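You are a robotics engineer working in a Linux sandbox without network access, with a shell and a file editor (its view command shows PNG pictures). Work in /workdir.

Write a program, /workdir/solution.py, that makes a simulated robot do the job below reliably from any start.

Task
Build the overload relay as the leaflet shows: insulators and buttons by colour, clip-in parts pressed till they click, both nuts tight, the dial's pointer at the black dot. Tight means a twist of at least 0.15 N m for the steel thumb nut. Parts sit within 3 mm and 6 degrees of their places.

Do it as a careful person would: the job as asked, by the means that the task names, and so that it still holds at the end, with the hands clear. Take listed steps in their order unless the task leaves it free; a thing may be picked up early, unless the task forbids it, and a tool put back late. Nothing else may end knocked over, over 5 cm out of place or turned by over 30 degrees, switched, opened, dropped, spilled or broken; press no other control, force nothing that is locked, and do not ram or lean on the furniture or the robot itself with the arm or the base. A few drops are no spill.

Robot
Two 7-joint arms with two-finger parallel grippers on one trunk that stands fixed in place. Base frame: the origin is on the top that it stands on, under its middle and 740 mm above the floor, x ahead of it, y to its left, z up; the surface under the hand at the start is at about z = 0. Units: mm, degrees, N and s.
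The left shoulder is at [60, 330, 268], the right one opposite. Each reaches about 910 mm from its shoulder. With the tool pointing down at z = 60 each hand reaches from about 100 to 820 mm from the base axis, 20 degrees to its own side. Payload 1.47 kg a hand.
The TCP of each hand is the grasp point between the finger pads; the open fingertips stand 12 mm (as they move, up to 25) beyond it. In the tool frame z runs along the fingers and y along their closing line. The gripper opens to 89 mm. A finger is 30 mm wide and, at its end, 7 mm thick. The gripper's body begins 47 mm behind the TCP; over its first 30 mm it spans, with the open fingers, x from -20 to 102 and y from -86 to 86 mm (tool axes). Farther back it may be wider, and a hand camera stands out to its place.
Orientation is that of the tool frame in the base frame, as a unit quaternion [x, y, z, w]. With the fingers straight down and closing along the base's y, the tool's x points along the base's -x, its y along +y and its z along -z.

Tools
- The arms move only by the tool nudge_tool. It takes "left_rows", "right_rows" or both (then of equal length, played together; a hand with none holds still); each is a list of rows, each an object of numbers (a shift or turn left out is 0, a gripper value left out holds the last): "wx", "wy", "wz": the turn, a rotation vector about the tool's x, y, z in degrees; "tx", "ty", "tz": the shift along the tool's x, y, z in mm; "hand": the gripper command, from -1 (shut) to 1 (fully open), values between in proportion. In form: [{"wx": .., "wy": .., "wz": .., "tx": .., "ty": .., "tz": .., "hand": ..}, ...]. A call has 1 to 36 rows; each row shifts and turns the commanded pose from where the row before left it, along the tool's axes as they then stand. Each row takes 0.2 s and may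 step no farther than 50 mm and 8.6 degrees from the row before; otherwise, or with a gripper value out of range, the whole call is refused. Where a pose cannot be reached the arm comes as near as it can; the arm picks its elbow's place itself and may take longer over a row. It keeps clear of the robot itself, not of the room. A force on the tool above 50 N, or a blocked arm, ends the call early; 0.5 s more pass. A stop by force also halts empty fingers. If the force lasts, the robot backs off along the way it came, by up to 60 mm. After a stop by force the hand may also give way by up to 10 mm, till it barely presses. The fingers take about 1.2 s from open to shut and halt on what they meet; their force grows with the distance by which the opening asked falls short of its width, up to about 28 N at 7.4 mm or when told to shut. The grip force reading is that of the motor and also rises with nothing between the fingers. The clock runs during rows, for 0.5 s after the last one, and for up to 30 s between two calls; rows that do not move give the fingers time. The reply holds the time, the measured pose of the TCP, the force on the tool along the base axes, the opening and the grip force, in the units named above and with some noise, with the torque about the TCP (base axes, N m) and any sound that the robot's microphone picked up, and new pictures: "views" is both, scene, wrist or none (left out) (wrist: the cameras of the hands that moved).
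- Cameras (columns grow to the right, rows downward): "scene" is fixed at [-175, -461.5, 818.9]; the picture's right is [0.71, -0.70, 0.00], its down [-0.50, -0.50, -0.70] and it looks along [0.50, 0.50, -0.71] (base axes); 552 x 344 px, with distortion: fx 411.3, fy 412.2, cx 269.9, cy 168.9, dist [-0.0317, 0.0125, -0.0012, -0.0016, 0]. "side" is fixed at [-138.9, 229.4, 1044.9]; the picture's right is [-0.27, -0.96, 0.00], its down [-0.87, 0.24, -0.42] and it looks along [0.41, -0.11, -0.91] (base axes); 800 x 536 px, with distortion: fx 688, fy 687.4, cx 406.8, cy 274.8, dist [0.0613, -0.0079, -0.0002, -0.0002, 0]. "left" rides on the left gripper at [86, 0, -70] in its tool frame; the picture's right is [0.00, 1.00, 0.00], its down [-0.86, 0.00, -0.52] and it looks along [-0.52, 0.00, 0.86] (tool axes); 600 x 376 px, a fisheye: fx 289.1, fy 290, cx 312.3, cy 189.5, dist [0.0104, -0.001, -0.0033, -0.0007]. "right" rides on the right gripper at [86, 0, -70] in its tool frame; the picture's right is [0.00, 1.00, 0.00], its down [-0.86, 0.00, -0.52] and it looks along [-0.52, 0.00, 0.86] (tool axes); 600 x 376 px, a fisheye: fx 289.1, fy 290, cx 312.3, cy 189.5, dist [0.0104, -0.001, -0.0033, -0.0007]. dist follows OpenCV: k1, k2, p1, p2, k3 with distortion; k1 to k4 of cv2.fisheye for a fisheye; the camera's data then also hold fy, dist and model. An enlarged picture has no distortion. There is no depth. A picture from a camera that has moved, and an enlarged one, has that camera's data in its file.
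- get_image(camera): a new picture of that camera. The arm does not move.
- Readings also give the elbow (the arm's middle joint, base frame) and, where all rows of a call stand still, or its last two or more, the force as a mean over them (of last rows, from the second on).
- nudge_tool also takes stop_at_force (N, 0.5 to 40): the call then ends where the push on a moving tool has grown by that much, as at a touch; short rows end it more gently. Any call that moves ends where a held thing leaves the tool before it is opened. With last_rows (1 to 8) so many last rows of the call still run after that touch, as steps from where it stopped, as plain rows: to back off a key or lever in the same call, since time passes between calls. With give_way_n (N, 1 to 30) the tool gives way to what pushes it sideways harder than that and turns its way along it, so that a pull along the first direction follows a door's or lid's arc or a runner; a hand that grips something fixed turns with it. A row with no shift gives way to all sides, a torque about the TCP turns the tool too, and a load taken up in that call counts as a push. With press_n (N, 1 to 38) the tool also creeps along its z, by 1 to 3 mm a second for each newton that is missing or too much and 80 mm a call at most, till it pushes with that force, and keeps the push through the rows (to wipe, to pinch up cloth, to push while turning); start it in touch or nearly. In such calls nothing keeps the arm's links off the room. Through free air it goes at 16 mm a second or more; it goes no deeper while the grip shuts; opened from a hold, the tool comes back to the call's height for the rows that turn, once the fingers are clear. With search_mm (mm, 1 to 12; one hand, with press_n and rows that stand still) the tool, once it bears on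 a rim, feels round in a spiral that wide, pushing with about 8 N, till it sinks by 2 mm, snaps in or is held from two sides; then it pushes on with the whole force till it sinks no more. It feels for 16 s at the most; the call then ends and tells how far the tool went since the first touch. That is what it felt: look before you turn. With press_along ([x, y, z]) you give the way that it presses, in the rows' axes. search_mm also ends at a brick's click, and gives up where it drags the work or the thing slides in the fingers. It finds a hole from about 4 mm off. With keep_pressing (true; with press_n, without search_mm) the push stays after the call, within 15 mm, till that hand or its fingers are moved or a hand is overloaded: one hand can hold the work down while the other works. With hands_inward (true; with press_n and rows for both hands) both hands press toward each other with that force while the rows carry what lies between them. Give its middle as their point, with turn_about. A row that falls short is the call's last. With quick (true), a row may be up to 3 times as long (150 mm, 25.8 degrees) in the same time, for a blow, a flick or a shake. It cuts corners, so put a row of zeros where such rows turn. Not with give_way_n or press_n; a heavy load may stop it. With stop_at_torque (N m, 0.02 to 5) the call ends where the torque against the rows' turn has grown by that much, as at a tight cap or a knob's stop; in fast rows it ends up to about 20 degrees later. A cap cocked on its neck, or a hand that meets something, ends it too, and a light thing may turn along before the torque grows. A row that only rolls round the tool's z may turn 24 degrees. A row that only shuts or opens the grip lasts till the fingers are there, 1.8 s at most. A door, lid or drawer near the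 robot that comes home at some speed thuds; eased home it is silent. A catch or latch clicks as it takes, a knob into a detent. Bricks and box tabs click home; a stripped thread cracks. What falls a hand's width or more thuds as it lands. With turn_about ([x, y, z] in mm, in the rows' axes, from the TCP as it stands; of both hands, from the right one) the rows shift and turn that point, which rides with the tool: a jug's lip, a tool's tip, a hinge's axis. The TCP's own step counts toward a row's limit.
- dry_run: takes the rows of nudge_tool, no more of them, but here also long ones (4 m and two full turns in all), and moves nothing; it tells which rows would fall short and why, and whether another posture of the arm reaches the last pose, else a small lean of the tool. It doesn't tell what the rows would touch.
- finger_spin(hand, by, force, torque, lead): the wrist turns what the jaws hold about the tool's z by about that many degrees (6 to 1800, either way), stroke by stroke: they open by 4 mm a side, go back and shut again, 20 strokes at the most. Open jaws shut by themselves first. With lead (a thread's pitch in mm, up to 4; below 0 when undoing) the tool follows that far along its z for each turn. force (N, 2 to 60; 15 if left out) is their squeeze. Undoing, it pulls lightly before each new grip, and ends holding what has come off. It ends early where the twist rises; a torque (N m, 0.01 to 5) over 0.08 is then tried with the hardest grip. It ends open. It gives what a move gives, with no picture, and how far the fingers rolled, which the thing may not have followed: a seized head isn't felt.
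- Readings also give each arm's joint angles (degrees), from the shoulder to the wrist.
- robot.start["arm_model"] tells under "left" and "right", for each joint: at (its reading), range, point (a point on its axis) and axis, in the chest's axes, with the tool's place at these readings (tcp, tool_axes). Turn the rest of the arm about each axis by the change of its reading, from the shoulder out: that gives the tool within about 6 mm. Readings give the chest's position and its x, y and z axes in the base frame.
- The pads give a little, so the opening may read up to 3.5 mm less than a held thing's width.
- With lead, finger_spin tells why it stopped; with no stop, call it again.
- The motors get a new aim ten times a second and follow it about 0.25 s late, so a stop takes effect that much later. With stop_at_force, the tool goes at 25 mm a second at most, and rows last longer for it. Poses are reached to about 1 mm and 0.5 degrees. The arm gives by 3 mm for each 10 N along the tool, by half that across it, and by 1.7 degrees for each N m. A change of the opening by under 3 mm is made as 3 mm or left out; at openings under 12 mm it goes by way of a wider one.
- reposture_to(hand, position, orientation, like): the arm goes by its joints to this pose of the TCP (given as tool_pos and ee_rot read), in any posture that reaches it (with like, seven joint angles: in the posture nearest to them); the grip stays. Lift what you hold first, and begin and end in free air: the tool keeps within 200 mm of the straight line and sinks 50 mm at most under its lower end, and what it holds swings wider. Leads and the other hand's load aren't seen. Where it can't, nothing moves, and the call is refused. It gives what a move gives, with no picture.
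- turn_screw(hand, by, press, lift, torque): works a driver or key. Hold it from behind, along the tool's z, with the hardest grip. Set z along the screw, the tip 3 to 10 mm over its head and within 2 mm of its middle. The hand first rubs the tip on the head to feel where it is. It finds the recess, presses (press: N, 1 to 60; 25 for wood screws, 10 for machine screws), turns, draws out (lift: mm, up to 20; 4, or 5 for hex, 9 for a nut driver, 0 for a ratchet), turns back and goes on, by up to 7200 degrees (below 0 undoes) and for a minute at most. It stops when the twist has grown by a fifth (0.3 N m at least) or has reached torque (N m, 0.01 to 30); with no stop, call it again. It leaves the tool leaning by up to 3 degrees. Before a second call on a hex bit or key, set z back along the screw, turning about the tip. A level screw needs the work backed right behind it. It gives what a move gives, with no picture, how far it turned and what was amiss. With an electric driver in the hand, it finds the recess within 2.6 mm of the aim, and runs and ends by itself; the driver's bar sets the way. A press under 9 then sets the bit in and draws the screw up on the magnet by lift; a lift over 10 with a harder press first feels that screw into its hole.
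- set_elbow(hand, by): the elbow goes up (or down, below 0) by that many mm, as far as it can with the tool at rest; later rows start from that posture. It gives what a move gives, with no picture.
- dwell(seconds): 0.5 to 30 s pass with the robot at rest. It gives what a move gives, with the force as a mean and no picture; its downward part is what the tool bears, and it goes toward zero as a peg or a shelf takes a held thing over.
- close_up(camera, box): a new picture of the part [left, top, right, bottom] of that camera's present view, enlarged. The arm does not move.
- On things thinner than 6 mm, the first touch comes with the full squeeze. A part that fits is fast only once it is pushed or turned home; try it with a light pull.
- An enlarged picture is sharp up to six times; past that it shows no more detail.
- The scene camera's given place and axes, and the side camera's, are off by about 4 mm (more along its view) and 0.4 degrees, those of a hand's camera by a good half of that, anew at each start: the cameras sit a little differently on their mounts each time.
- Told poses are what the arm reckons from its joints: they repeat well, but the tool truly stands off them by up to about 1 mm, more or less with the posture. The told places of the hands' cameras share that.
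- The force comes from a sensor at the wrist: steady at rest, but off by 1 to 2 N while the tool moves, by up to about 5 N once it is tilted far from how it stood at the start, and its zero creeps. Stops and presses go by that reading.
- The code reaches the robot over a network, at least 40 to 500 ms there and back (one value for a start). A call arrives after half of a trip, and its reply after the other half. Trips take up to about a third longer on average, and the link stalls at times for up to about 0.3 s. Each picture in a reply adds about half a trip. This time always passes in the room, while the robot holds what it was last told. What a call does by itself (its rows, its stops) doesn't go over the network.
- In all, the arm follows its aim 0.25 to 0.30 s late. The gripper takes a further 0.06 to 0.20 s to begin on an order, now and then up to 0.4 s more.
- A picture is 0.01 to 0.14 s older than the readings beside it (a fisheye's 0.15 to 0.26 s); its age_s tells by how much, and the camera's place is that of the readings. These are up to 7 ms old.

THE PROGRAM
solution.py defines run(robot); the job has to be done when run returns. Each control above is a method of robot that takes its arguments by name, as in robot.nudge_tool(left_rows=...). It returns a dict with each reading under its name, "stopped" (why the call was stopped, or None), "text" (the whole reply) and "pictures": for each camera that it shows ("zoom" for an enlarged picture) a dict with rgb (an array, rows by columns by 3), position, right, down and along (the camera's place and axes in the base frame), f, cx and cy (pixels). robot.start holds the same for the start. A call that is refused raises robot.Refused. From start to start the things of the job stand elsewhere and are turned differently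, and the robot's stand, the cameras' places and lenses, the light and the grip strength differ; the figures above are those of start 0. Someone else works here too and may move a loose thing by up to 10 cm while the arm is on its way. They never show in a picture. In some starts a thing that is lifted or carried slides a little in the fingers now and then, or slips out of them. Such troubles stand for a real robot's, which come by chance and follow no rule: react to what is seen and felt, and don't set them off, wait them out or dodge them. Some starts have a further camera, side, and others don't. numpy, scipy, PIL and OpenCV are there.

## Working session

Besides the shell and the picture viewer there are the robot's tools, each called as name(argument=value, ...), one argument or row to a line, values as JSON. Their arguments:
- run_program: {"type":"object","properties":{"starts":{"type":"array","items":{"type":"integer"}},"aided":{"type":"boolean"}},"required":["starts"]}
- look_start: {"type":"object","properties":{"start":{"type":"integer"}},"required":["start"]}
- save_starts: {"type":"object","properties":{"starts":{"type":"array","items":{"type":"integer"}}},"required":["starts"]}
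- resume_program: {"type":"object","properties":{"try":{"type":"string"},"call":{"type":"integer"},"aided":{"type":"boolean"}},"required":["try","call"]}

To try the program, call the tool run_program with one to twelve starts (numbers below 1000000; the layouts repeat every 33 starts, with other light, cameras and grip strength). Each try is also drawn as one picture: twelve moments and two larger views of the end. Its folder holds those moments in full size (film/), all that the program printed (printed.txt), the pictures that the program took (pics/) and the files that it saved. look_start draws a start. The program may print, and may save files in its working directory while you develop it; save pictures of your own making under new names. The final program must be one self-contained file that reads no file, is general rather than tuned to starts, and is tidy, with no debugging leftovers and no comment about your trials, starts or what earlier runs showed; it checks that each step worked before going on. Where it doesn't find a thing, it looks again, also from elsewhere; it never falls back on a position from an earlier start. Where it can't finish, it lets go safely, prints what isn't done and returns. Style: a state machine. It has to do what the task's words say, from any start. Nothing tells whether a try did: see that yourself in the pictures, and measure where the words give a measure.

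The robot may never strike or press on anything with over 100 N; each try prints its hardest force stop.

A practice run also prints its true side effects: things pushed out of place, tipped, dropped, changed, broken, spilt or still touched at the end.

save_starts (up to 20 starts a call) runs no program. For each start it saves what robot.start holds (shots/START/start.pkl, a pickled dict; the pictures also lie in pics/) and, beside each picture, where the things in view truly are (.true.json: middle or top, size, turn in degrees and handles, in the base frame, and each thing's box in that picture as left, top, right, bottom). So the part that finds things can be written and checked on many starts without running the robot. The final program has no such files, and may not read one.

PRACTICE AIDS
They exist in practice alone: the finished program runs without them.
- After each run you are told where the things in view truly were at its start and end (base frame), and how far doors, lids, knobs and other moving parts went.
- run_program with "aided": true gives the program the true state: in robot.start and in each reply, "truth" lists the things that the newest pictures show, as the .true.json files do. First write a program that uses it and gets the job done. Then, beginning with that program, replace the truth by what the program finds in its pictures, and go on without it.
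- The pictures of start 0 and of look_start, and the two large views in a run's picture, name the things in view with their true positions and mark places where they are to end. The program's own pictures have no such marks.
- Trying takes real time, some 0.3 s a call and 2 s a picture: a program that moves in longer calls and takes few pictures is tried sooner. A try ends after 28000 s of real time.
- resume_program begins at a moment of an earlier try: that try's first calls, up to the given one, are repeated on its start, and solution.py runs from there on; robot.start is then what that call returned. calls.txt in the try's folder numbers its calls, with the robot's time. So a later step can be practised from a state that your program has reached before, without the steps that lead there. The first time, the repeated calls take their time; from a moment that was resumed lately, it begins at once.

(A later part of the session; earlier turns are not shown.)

```bash
cd /workdir && cat src/s1_geom.py src/s2_shape.py src/s3_models.py
```

```text
"""Builds the overload relay of the leaflet with two arms.

The hand cameras are calibrated on the fixture, the parts are found by fitting their
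shapes to the pictures, and a state machine takes each part from the table to its seat.
"""
import contextlib
import copy
import enum
import itertools

import cv2
import numpy as np
from scipy.optimize import least_squares
from scipy.spatial.transform import Rotation

HANDS = ("left", "right")
X, Y, Z = np.eye(3)


# ---------------------------------------------------------------------------------------
# Geometry. A pose is a 4 x 4 matrix; lengths are in mm and angles in degrees.
# ---------------------------------------------------------------------------------------

def unit(v):
    v = np.asarray(v, float)
    return v / np.maximum(np.linalg.norm(v, axis=-1, keepdims=True), 1e-12)


def dots(a, b):
    return np.einsum("...i,...i->...", a, b)


def wrap(angle):
    return (angle + 180.0) % 360.0 - 180.0


def shift(x=0.0, y=0.0, z=0.0):
    pose = np.eye(4)
    pose[:3, 3] = x, y, z
    return pose


def turn(x=0.0, y=0.0, z=0.0):
    """The pose that turns by a rotation vector."""
    pose = np.eye(4)
    pose[:3, :3] = cv2.Rodrigues(np.radians([x, y, z]))[0]
    return pose


def step(six):
    return shift(*six[:3]) @ turn(*six[3:])


def inverse(pose):
    out = np.eye(4)
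    out[:3, :3] = pose[:3, :3].T
    out[:3, 3] = -pose[:3, :3].T @ pose[:3, 3]
    return out


def apply(pose, points):
    return np.asarray(points, float) @ pose[:3, :3].T + pose[:3, 3]


def turn_of(pose):
    return Rotation.from_matrix(pose[:3, :3]).as_rotvec(degrees=True)


def apart(a, b):
    """The distance and the angle between two poses."""
    cosine = (np.sum(a[:3, :3] * b[:3, :3]) - 1) / 2
    return np.linalg.norm(a[:3, 3] - b[:3, 3]), np.degrees(np.arccos(np.clip(cosine, -1, 1)))


def between(a, b, share):
    pose = a @ turn(*(share * turn_of(inverse(a) @ b)))
    pose[:3, 3] = a[:3, 3] + share * (b[:3, 3] - a[:3, 3])
    return pose


def heading(v):
    return np.degrees(np.arctan2(v[1], v[0]))


def angle_between(a, b):
    return np.degrees(np.arccos(np.clip(unit(a) @ unit(b), -1, 1)))


# ---------------------------------------------------------------------------------------
# Shapes: boxes and cylinders, with the edges that a camera sees of them
# ---------------------------------------------------------------------------------------

class Solid:
    """A box or an upright cylinder with rounded edges. Of no height, it is a mark on a face."""

    def __init__(self, is_round, size, heights, at, colour, rounding, edges):
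        self.is_round, self.colour, self.rounding, self.edges = is_round, colour, rounding, edges
        self.centre = np.array([*at, np.mean(heights)], float)
        self.half = np.array([*size, heights[1] - heights[0]], float) / 2
        self.is_mark = self.half[2] == 0

    def shifted(self, offset):
        solid = copy.copy(self)
        solid.centre = self.centre + offset
        return solid

    def edge_samples(self, spacing):
        """Rows of point, tangent and the two normals that meet there, on the unrounded core."""
        half = np.maximum(self.half - self.rounding, 0)
        ends = (1,) if self.is_mark else (1, -1)
        rows = []

        def along(length):
            count = max(2, int(round(2 * length / spacing)))
            return (np.arange(count) + 0.5) / count * 2 * length - length

        if self.is_round:
            count = max(10, int(2 * np.pi * half[0] / spacing))
            for end, angle in itertools.product(ends, (np.arange(count) + 0.5) * 2 * np.pi / count):
                out = np.array([np.cos(angle), np.sin(angle), 0])
                if ("t" if end > 0 else "b") in self.edges:
                    rows.append((out * half[0] + end * half[2] * Z, np.cross(Z, out), end * Z, out))
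            if "s" in self.edges and not self.is_mark:
                rows += [(z * Z, side * Z, 0 * Z, 0 * Z) for z in along(half[2]) for side in (1, -1)]
        else:
            for end, side, (a, b) in itertools.product(ends, (1, -1), ((X, Y), (Y, X))):
                if ("t" if end > 0 else "b") in self.edges:
                    rows += [(s * a + half * (side * b + end * Z), a, end * Z, side * b) for s in along(half @ a)]
            if "s" in self.edges and not self.is_mark:
                for i, j in itertools.product((1, -1), (1, -1)):
                    rows += [(half * (i, j, 0) + z * Z, Z, i * X, j * Y) for z in along(half[2])]
        rows = np.array(rows, float).reshape(-1, 4, 3)
        rows[:, 0] += self.centre
        return rows

    def entry(self, eye, rays, shrink=0.0):
        """Where each ray from the eye enters the solid, in lengths of the ray; inf if it misses."""
        start, half = eye - self.centre, np.maximum(self.half - shrink, 0.01)
        rays = np.where(np.abs(rays) < 1e-9, 1e-9, rays)
        low, high = (-half - start) / rays, (half - start) / rays
        near, far = np.minimum(low, high), np.maximum(low, high)
        if self.is_round:
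            a = rays[:, 0] ** 2 + rays[:, 1] ** 2
            b = rays[:, :2] @ start[:2]
            square = b * b - a * (start[:2] @ start[:2] - half[0] ** 2)
            root = np.sqrt(np.maximum(square, 0))
            near, far = np.maximum((-b - root) / a, near[:, 2]), np.minimum((-b + root) / a, far[:, 2])
        else:
            near, far = near.max(1), far.min(1)
        return np.where((near < far) & (far > 0), near, np.inf)

    def distance(self, points):
        """How far points lie outside the solid (below 0: inside)."""
        q = np.abs(points - self.centre)
        if self.is_round:
            q = np.stack([np.hypot(q[..., 0], q[..., 1]), q[..., 2]], -1) - self.half[1:]
        else:
            q = q - self.half
        return np.linalg.norm(np.maximum(q, 0), axis=-1) + np.minimum(q.max(-1), 0)


def box(width, depth, z0, z1, colour=None, at=(0, 0), rounding=0.0, edges="tbs"):
    """edges tells which are looked for in pictures: those of the top, the bottom, the sides."""
    return Solid(False, (width, depth), (z0, z1), at, colour, rounding, edges)


def cylinder(diameter, z0, z1, colour=None, at=(0, 0), rounding=0.0, edges="tbs"):
    return Solid(True, (diameter, diameter), (z0, z1), at, colour, rounding, edges)


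class Shape:
    """Solids joined to one thing; leeway is how much more room than its size it is given."""

    def __init__(self, solids, spacing=2.0, leeway=0.0):
        self.solids, self.leeway = solids, leeway
        self.bodies = [s for s in solids if not s.is_mark]
        samples = [s.edge_samples(spacing) for s in solids]
        self.owner = np.concatenate([np.full(len(rows), k) for k, rows in enumerate(samples)]).astype(int)
        self.point, self.tangent, self.first, self.second = np.concatenate(samples).transpose(1, 0, 2)
        self.is_flank = ~self.first.any(1)
        self.is_mark = np.array([s.is_mark for s in solids])[self.owner]
        self.radius = np.where(self.is_flank, np.array([s.half[0] for s in solids])[self.owner],
                               np.array([s.rounding for s in solids])[self.owner])
        self.low = np.min([s.centre - s.half for s in solids], 0)
        self.high = np.max([s.centre + s.half for s in solids], 0)
        self.corners = np.array(list(itertools.product(*zip(self.low, self.high))))
        self.centre = (self.low + self.high) / 2
        self.reach = np.linalg.norm(self.high - self.low) / 2

    def outline(self, eye):
        """The edge points that face an eye, and their numbers."""
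        sight = unit(self.point - eye)
        facing = -np.stack([dots(self.first, sight), dots(self.second, sight)])
        across = unit(np.cross(self.tangent, sight))
        middle = unit(self.first + self.second)
        across[dots(across, middle) < 0] *= -1
        rim = (facing.max(0) > 0) & (facing.min(0) < 0.02)
        crease = (facing.min(0) > 0.15) & (self.radius < 0.45)
        keep = np.where(self.is_mark, facing[0] > 0.2, rim | crease | self.is_flank)
        keep &= np.abs(dots(self.tangent, sight)) < 0.95
        points = self.point + self.radius[:, None] * np.where(crease[:, None], middle, across)
        return points[keep], np.flatnonzero(keep)

    def hides(self, eye, points, grow=0.0):
        rays = points - eye
        hidden = np.zeros(len(points), bool)
        for solid in self.bodies:
            hidden |= solid.entry(eye, rays, 0.1 + 0.45 * solid.rounding - grow) < 1
        return hidden

    def first_hit(self, eye, points):
        """The number of the solid that an eye sees toward each point; -1 where it sees none."""
        rays = points - eye
        depths = np.array([s.entry(eye, rays, 0.15 * s.rounding) for s in self.solids])
        return np.where(np.isfinite(depths.min(0)), depths.argmin(0), -1)

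    def distance(self, points):
        return np.min([s.distance(points) for s in self.bodies], 0)

    def lowest(self, pose):
        """The height of its lowest point."""
        up = pose[2, :3]
        depths = [s.half[0] * np.hypot(*up[:2]) + s.half[2] * abs(up[2]) if s.is_round else s.half @ np.abs(up)
                  for s in self.bodies]
        return pose[2, 3] + min(s.centre @ up - depth for s, depth in zip(self.bodies, depths))

    def balls(self):
        """Rows of centre and radius that roughly fill its bounding box."""
        radius = max(5.0, np.min(self.high - self.low) / 2)
        inner = np.maximum((self.high - self.low) / 2 - 0.7 * radius, 0)
        axes = [np.linspace(-h, h, int(1.5 * h / radius) + 2) for h in inner]
        return np.array([(*(self.centre + p), radius) for p in itertools.product(*axes)])


# ---------------------------------------------------------------------------------------
# The bench and the parts. The bench frame lies on the table under the fixture's middle,
# x to the right, y toward the wall. A part's frame lies under its middle, as it is built in.
# ---------------------------------------------------------------------------------------

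SIDES = (-1, 1)
POLES = (-40.0, 0.0, 40.0)
PHASES = ("red", "yellow", "blue")
STEMS = (-26.0, -3.0, 24.0)
STEM_COLOURS = ("red", "blue", "brass")
STUDS = (-55.0, 55.0)
PIN_ROW, HEATER_ROW, STUD_ROW = -43.0, -6.5, 34.0
FLOOR = 15.0
TABLE_LOW, TABLE_HIGH = np.array([-615, -385]), np.array([615, 425])


def plate(width, depth, height):
    corners = [(i * (width / 2 - 7), j * (depth / 2 - 7)) for i in SIDES for j in SIDES]
    return ([box(width, depth, 0, height, "cream", rounding=1.0)]
            + [cylinder(7.5, height + 0.2, height + 0.2, "grey", at) for at in corners])


HOUSING = ([box(132, 108, 10, 15.2, "black", edges=""), box(132.1, 84.2, 10, 36.1, "black", (0, 12), 0.8, "t"),
            box(126.1, 41.1, 36, 36, "black", (0, HEATER_ROW)), box(126.1, 34, 36, 36, "black", (0, STUD_ROW))]
           + [cylinder(15.9, 15, 27.4, "black", (u, PIN_ROW), 0.8, "ts") for u in POLES]
           + [box(8.15, 18.15, 15.4, 15.4, colour, (u + 14, PIN_ROW)) for u, colour in zip(POLES, PHASES)]
           + [cylinder(11.3, 15, 62, "black", (u, STUD_ROW), 0.5, "ts") for u in STUDS]
           + [cylinder(6.05, 62, 74.7, "grey", (u, STUD_ROW), 1.0, "ts") for u in STUDS])
FIXTURE = Shape(plate(184, 156, 10) + [box(145, 121, 10, 15, "cream", edges="")] + HOUSING, 3.0)
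PIN_STAND = Shape(plate(136, 76, 8)
                  + [cylinder(16, 8, 20, "cream", (u, 20), 0.5, "ts") for u in (-44, 0, 44)]
                  + [cylinder(7, 8, 18, "cream", (u, -20), 0.5, "ts") for u in (-44, 0, 44)], 3.0)
BARRIER_STAND = Shape(plate(96, 68, 8) + [box(11, 34, 8, 18, "cream", (u, 0), edges="") for u in (-22, 22)], 3.0)
PIN_STAND_AT, BARRIER_STAND_AT = shift(195, -58), shift(-290, 82)
LEAFLET = Shape([box(420, 300, -3, 0, "white", (0, 150), edges="")], leeway=8)
LEAFLET_LEAN = shift(z=2) @ turn(x=60)
LEAFLET_FACES = (LEAFLET_LEAN, LEAFLET_LEAN @ shift(y=300) @ turn(x=-142), shift(z=3))
ARM_PLATE = Shape([box(170, 132, -10, 0, "black", (-5, 0))], 3.0)
ARM_FOOT = Shape([cylinder(128, 0, 12, edges=""), cylinder(94, 0, 150, edges=""), box(44, 56, 10, 60, at=(-68, 0), edges="")])
MAST_FOOT = Shape([cylinder(110, -10, 36, edges=""), cylinder(84, 0, 105, edges=""),
                   box(184, 58, 100, 120, at=(-21, 0), edges="")], leeway=4)
MAST = Shape([cylinder(42, 0, 900, edges="")], leeway=8)
MAST_AT = shift(1, 0, 110) @ turn(y=-14.5)

BARRIER = Shape([box(3, 40, 0, 34, "rust", rounding=0.6)], 1.5)
HEATER = Shape([box(24, 20.1, 0, 10, "white", rounding=1.0), box(6.2, 16.2, 10, 35, "copper", rounding=0.5, edges="t"),
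                box(1.6, 12, 35, 42.5, "steel", edges="s"), box(1.5, 9, 42.5, 44, "steel", edges="t")]
               + [box(6.7, 16.8, z - 0.9, z + 0.9, "copper", rounding=0.3) for z in 12.7 + 3.215 * np.arange(7)]
               + [cylinder(4.8, 10.1, 10.1, "steel", (8 * i, 0)) for i in SIDES], 1.5)
TRIP_BAR = Shape([box(104, 20, 0, 8, "white")] + [box(4, 13.2, 8, 8, "black", (u, 0)) for u in POLES])
BLOCK = Shape([box(72, 24, 0, 36, "grey", rounding=1.0), box(4.1, 7.8, 0.2, 8, "grey", (38.05, 0), 0.3)]
              + [cylinder(9, 36, 44, colour, (u, 0), 0.2, "ts") for u, colour in zip(STEMS, STEM_COLOURS)]
              + [cylinder(5.45, 44, 59, colour, (u, 0), 1.5, "ts") for u, colour in zip(STEMS, STEM_COLOURS)]
              + [box(7.95, 24.4, 25, 32.9, "brass", (u, 0)) for u in (-27, -9, 9, 27)])
PIN = Shape([cylinder(8, 0, 12, "copper", rounding=1.5, edges="bs"), cylinder(13, 12, 20, "copper", rounding=0.2),
             cylinder(8, 20, 53.7, "copper", rounding=1.5, edges="ts")], 1.0)
COVER = Shape([box(132, 84, 0, 29, "grey", edges="tb"), box(78, 26, 29, 39, "grey", (3, -15), 1.0, "ts"),
               box(71.3, 20, 39.2, 39.2, "white", (3, -15)), cylinder(4.4, 29.1, 29.1, "black", (24, 37.5))]
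              + [cylinder(7.2, 29, 29, "black", (u, 22)) for u in STUDS]
              + [cylinder(9, 29, 29, "black", (u, 22)) for u in STEMS])
NUT = Shape([cylinder(21.3, 2.7, 12, "steel"), cylinder(12, 0, 2.7, "steel", edges=""), cylinder(6.6, 11.3, 11.3),
             cylinder(21, 12.01, 12.01, "grey", edges=""), cylinder(6.6, 12.04, 12.04, "black", edges="")], 1.0)
INSULATORS = {colour: Shape([cylinder(12.6, 0, 24, colour, rounding=0.4), cylinder(8.4, 23.1, 23.1),
                             cylinder(8.5, 24.01, 24.01, "black", edges="")], 1.0) for colour in PHASES}
BUTTONS = {colour: Shape([cylinder(14.8, 0, 8, colour, edges="bs"), cylinder(14.3, 8, 11.7, colour, edges="ts"),
                          cylinder(12.5, 11.7, 13, colour, edges="t")], 1.0) for colour in STEM_COLOURS[:2]}
DIAL = Shape([cylinder(23.1, 0, 9, "white", edges="bs"), cylinder(22.6, 9, 11, "white", edges="t"),
              cylinder(20.6, 11, 12, "white", edges="t"), box(2, 9.2, 12.2, 12.2, "black", (0, 5.6))], 1.0)


def fingertip(gap):
    """How far the fingertips stand beyond the TCP at an opening."""
    return np.sqrt(53 ** 2 - (gap / 2 - 9.5) ** 2) - 28


def hand_shape(gap):
    """What of a hand can hide something from a camera, in the tool frame."""
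    tip = fingertip(gap)
    solids = [box(60, 104, -150, -47, at=(5, 0), edges=""), box(164, 34, -121, -82, at=(24, 0), edges="")]
    for side in SIDES:
        solids += [box(32, 6.5, tip - 42, tip, at=(0, side * (gap / 2 + 3.25)), edges=""),
                   box(24, 12.5, tip - 42, tip - 10, at=(0, side * (gap / 2 + 6.25)), edges=""),
                   box(32, 20, tip - 80, tip - 39, at=(0, side * (gap / 2 + 10)), edges=""),
                   box(22, 52, tip - 90, tip - 48, at=(0, side * (gap / 2 + 26)), edges="")]
    return Shape(solids, leeway=0.8)


def hand_balls(gap):
    """Rows of centre and radius that fill the hand, in the tool frame."""
    tip, half = fingertip(gap), gap / 2
    finger = ([(x, half + 3, tip - z, 3) for x in np.linspace(-13, 13, 7) for z in (3, 8)]
              + [(x, half + 6.3, tip - z, 6.3) for x in (-10, 0, 10) for z in (15, 22, 29, 36)]
              + [(x, half + 10.5, tip - 46, 8) for x in (-8, 8)]
              + [(0, half + 25, tip - 60, 11), (0, half + 38, tip - 75, 15)])
    body = ([(x, y, -60, 13) for x in (-11, 5, 21) for y in np.linspace(-39, 39, 5)]
            + [(3, y, -85, 31) for y in (-23, 0, 23)] + [(1, y, -120, 38) for y in (-14, 14)]
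            + [(-45, y, z, 16) for y in (-8, 8) for z in (-93, -110)]
            + [(92, 0, -82, 19), (72, 0, -100, 10), (55, 0, -112, 10)])
    return np.concatenate([finger, np.array(finger) * (1, -1, 1, 1), body])
```

```bash
cd /workdir && cat src/s3_parts.py src/s4_vision.py
```

```text
# ---------------------------------------------------------------------------------------
# The kinds of parts: how they lie, how they are taken and where they go
# ---------------------------------------------------------------------------------------

UPRIGHT = np.eye(4)
POINTING_DOWN = turn(y=180)


def spun(attitude, period, pitch=12):
    return [turn(z=angle) @ attitude for angle in np.arange(0, period, pitch)]


ONE_WAY, TWO_WAYS, ROUND = [UPRIGHT], spun(UPRIGHT, 360, 180), spun(UPRIGHT, 360, 15)


class Hold:
    """A way to take a part. tool is the tool's pose in the part's frame.

    A hold of no cost serves to fit the part, unless it leans far. In a leaning hold the lower
    corners of the fingertips reach as deep as the upright tips would.
    """

    def __init__(self, pointing, closing, width, tips, cost=0.0, lean=0.0):
        self.pointing, self.width, self.cost = pointing, width, cost + abs(lean) / 3
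        self.is_for_fitting = cost == 0 and abs(lean) < 15
        pose = shift(*tips)
        pose[:3, :3] = np.array([np.cross(closing, pointing), closing, pointing]).T
        sine, cosine = abs(np.sin(np.radians(lean))), np.cos(np.radians(lean))
        forward = np.sign(lean) * cosine * max(16 - 4 / max(sine, 0.01), 0)
        self.tool = pose @ shift(forward, 0, -16 * sine) @ turn(y=lean) @ shift(z=-fingertip(width))


class Kind:
    """attitudes: groups of the ways it rests; symmetries: the moves that leave it as it is."""

    def __init__(self, name, shape, tint, attitudes, symmetries, holds):
        self.name, self.shape, self.tint, self.attitudes, self.symmetries = name, shape, tint, attitudes, symmetries
        self.holds = sorted((Hold(*hold, lean=lean) for hold in holds for lean in range(-36, 37, 12)), key=lambda hold: hold.cost)


class Thing:
    """A part at a pose; merit tells how well a picture bore that out."""

    def __init__(self, kind, pose, merit=1.0, is_fitted=False):
        self.kind, self.name, self.shape, self.pose, self.merit = kind, kind.name, kind.shape, pose, merit
        self.is_fitted = is_fitted

    @property
    def centre(self):
        return apply(self.pose, self.shape.centre)

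    @property
    def weight(self):
        return (self.merit - 0.3) * self.shape.reach ** 0.3


KINDS = {kind.name: kind for kind in [
    Kind("barrier", BARRIER, "rust", [spun(UPRIGHT, 180), spun(turn(y=90), 180)], TWO_WAYS,
         [(-Z, X, 3, (0, 0, 23)), (X, Y, 40, (0.8, 0, 4), 1)]),
    Kind("heater", HEATER, "copper", [spun(UPRIGHT, 180), spun(turn(x=95), 360)], TWO_WAYS,
         [(-Z, X, 6.7, (0, 0, 24)), (-Y, X, 24, (0, -5, 2), 1), (-Y, X, 6.7, (0, -4, 29), 6), (-Y, Z, 44, (0, -4, 22), 7)]),
    Kind("trip bar", TRIP_BAR, "white", [spun(UPRIGHT, 180, 6)], TWO_WAYS,
         [(-Z, Y, 20, (0, 0, 1.5)), (-Z, Y, 20, (25, 0, 1.5), 4), (-Z, Y, 20, (45, 0, 1.5), 8)]),
    Kind("contact block", BLOCK, "red", [spun(attitude, 360, 8) for attitude in (UPRIGHT, turn(x=90), turn(x=-90))], ONE_WAY,
         [(-Z, Y, 24, (0, 0, 23))] + [(side * Y, X, 72, (0, side * 8, 26), 1) for side in SIDES]
         + [(side * Y, Z, 59, (-14.5, side * 9, 29.5), 8) for side in SIDES]),
    Kind("copper pin", PIN, "copper", [ONE_WAY, spun(turn(x=93), 360)], ROUND,
         [(-Z, X, 8, (0, 0, 23)), (-Y, X, 13, (0, -3, 4), 1)]),
    *[Kind(f"{colour} insulator", shape, colour, [ONE_WAY, spun(turn(x=90), 180, 15)],
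           ROUND + spun(shift(z=24) @ turn(y=180), 360, 15),
           [(-Z, X, 12.8, (0, 0, 14)), (-Y, X, 12.8, (0, -4, -6), 1), (-Y, X, 12.8, (0, -4, 12), 5), (-Y, Z, 24, (0, -4, 12), 6)])
      for colour, shape in INSULATORS.items()],
    Kind("cover", COVER, "grey", [spun(UPRIGHT, 360, 6)], ONE_WAY,
         [(-Z, Y, 26, (0, -15, 30.5))] + [(-Z, Y, 26, (3 + side * 25, -15, 30.5), 6) for side in SIDES]),
    Kind("thumb nut", NUT, "grey", [ONE_WAY], ROUND, [(-Z, X, 21.3, (0, 0, 3))]),
    *[Kind(f"{colour} button", shape, colour, [ONE_WAY], ROUND, [(-Z, X, 14.9, (0, 0, 2.5))])
      for colour, shape in BUTTONS.items()],
    Kind("dial", DIAL, "white", [spun(UPRIGHT, 360, 15)], ONE_WAY,
         [(-Z, turn(z=angle)[:3, 1], 22.9, (0, 0, 2.5), 2.5 * (angle > 0)) for angle in range(0, 180, 30)])]}


class Job:
    """A part to be fitted: its seat in the bench frame, and how far over it the part meets its guides.

    push: the fingers' opening and the height on the part at which they can press it from above.
    """

    def __init__(self, name, u, v, z, entry, fastening, push=None):
        self.kind, self.seat, self.entry, self.fastening, self.push = KINDS[name], shift(u, v, z), entry, fastening, push


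JOBS = ([Job("barrier", u, HEATER_ROW, FLOOR, 21, "lay") for u in (-20, 20)]
        + [Job("heater", u, HEATER_ROW, FLOOR, 7, "clip") for u in POLES]
        + [Job("trip bar", 0, HEATER_ROW, 50, 9, "lay"), Job("contact block", 0, STUD_ROW, FLOOR, 9, "clip", (14, 36))]
        + [Job("copper pin", u, PIN_ROW, FLOOR, 12, "clip") for u in POLES]
        + [Job(f"{colour} insulator", u, PIN_ROW, 35, 34, "lay") for u, colour in zip(POLES, PHASES)]
        + [Job("cover", 0, 12, 36, 14, "lay")]
        + [Job("thumb nut", u, STUD_ROW, 65, 10, "screw") for u in STUDS]
        + [Job(f"{colour} button", u, STUD_ROW, 65, 9, "clip", (0, 13)) for colour, u in zip(BUTTONS, STEMS)]
        + [Job("dial", STEMS[2], STUD_ROW, 66, 8, "clip", (0, 12))])


# ---------------------------------------------------------------------------------------
# Pictures, and fitting shapes to their edges
# ---------------------------------------------------------------------------------------

class View:
    """A picture with its camera. A hand camera's place is corrected by its mount's error."""

    def __init__(self, picture, tool, mount=None):
        self.rgb = picture["rgb"]
        self.size = np.array(self.rgb.shape[1::-1])
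        self.focal = np.array([picture["f"], picture.get("fy", picture["f"])])
        self.principal = np.array([picture["cx"], picture["cy"]]) - 0.5
        self.model, self.dist = picture.get("model"), picture.get("dist")
        self.tool, self.white, self.hands, self.arm_balls = tool, np.ones(3), [], np.zeros((0, 4))
        self.told = shift(*picture["position"])
        axes = np.array([picture["right"], picture["down"], picture["along"]]).T
        self.told[:3, :3] = Rotation.from_matrix(axes).as_matrix()
        self.camera = self.told if mount is None else self.corrected(mount)
        self.tone = cv2.GaussianBlur(np.sqrt(self.rgb.astype(np.float32) + 12), (0, 0), 0.8)

    def corrected(self, mount):
        axes = self.tool[:3, :3]
        camera = turn(*(axes @ mount[3:])) @ self.told
        camera[:3, 3] = self.told[:3, 3] + axes @ mount[:3]
        return camera

    @property
    def eye(self):
        return self.camera[:3, 3]

    def project(self, points, camera=None):
        v = apply(inverse(self.camera if camera is None else camera), points)
        if self.model == "fisheye":
            theta = np.arctan2(np.hypot(v[..., 0], v[..., 1]), v[..., 2])[..., None]
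            square = np.minimum(theta, 1.4) ** 2
            flat = unit(v[..., :2]) * theta * np.polyval([*self.dist[::-1], 1], square)
        else:
            flat = v[..., :2] / np.maximum(v[..., 2:], 1.0)
        return flat * self.focal + self.principal

    def rays(self, pixels):
        flat = (np.asarray(pixels, float) - self.principal) / self.focal
        return np.concatenate([flat, np.ones_like(flat[..., :1])], -1) @ self.camera[:3, :3].T

    def on_level(self, pixels, height):
        rays = self.rays(pixels)
        return self.eye + rays * ((height - self.eye[2]) / np.minimum(rays[..., 2:], -1e-3))

    def scale_at(self, point):
        """Pixels per mm."""
        return self.focal[0] / max((point - self.eye) @ self.camera[:3, 2], 20)

    def inside(self, pixels, border=2):
        return np.all((pixels >= border) & (pixels <= self.size - 1 - border), -1)

    def hidden(self, points, blockers):
        return behind_balls(self.eye, points, self.arm_balls) | behind_bodies(self.eye, points, [*blockers, *self.hands])

    def edges(self, shape, pose, most=2000):
        """The edge points that a shape shows (in its own frame), their numbers, pixels and normals."""
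        eye = apply(inverse(pose), self.eye)
        points, numbers = (rows[::len(rows) // most + 1] for rows in shape.outline(eye))
        keep = ~shape.hides(eye, points + shape.is_mark[numbers, None] * Z)
        points, numbers = points[keep], numbers[keep]
        pixels, ahead = self.project(apply(pose, [points, points + 0.2 * shape.tangent[numbers]]))
        return points, numbers, pixels, unit(ahead - pixels)[:, ::-1] * (1, -1)

    def visible_edges(self, shape, pose, blockers=()):
        points, _, pixels, _ = edges = self.edges(shape, pose)
        keep = self.inside(pixels, 4) & ~self.hidden(apply(pose, points), blockers)
        return [rows[keep] for rows in edges]

    def slopes(self, pixels, normals, span):
        """The contrast across edges, at whole pixels from -span to span along their normals."""
        offsets = np.arange(-span - 1, span + 2)
        grid = (pixels[:, None] + offsets[:, None] * normals[:, None]).astype(np.float32)
        sideways = (normals[:, None, ::-1] * (1, -1)).astype(np.float32)
        tone = sum(cv2.remap(self.tone, grid + k * sideways, None, cv2.INTER_LINEAR,
                             borderMode=cv2.BORDER_REPLICATE) for k in (-1.5, 0, 1.5)) / 3
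        return np.linalg.norm(tone[:, 2:] - tone[:, :-2], axis=2) / 2

    def nearest_edges(self, pixels, normals, span):
        """For each point: how far along its normal the picture has an edge, and how surely."""
        slope = self.slopes(pixels, normals, span + 1)
        before, here, after = slope[:, :-2], slope[:, 1:-1], slope[:, 2:]
        offsets = np.arange(-span, span + 1)
        merit = np.where((here >= before) & (here > after), here / (here + 0.35), 0)
        best = np.argmax(merit * np.exp(-0.6 * (offsets / span) ** 2), 1)
        rows = np.arange(len(best))
        a, b, c = before[rows, best], here[rows, best], after[rows, best]
        fine = np.clip(0.5 * (c - a) / np.maximum(2 * b - a - c, 1e-6), -0.5, 0.5)
        return offsets[best] + fine, np.clip((b - 0.08) / 0.2, 0, 1) * (merit[rows, best] > 0)


class Match:
    """Edge points of a shape, paired with the nearest edges of one picture."""

    def __init__(self, view, shape, pose, blockers, reach):
        self.view = view
        self.points, self.numbers, pixels, self.normals = view.visible_edges(shape, pose, blockers)
        self.scale = view.scale_at(apply(pose, shape.centre))
        self.span = int(np.clip(np.ceil(reach * self.scale), 2, 50))
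        self.offsets = self.trust = np.zeros(0)
        if len(pixels):
            self.offsets, self.trust = view.nearest_edges(pixels, self.normals, self.span)
        self.found = pixels + self.offsets[:, None] * self.normals

    def misfit(self, pose, camera=None):
        return dots(self.view.project(apply(pose, self.points), camera) - self.found, self.normals)


def robust_solve(misfit, start, matches, slack=1.0):
    """Gauss-Newton with Tukey weights, for unknowns that are expected within 1 of zero."""
    trust = np.concatenate([m.trust for m in matches])
    limit = np.concatenate([np.full(len(m.trust), slack * m.span) for m in matches])
    base = misfit(start)
    slope = np.stack([(misfit(start + 0.01 * e) - base) / 0.01 for e in np.eye(len(start))], 1)
    change = np.zeros(len(start))
    for tighten in (2.0, 1.2, 0.8, 0.6, 0.6):
        ratio = (base + slope @ change) / (limit * tighten)
        weight = trust * np.maximum(1 - ratio ** 2, 0) ** 2 / (0.5 * limit) ** 2
        normal = (slope.T * weight) @ slope + np.eye(len(start))
        change = -np.linalg.solve(normal, (slope.T * weight) @ base + start)
    return start + change
```

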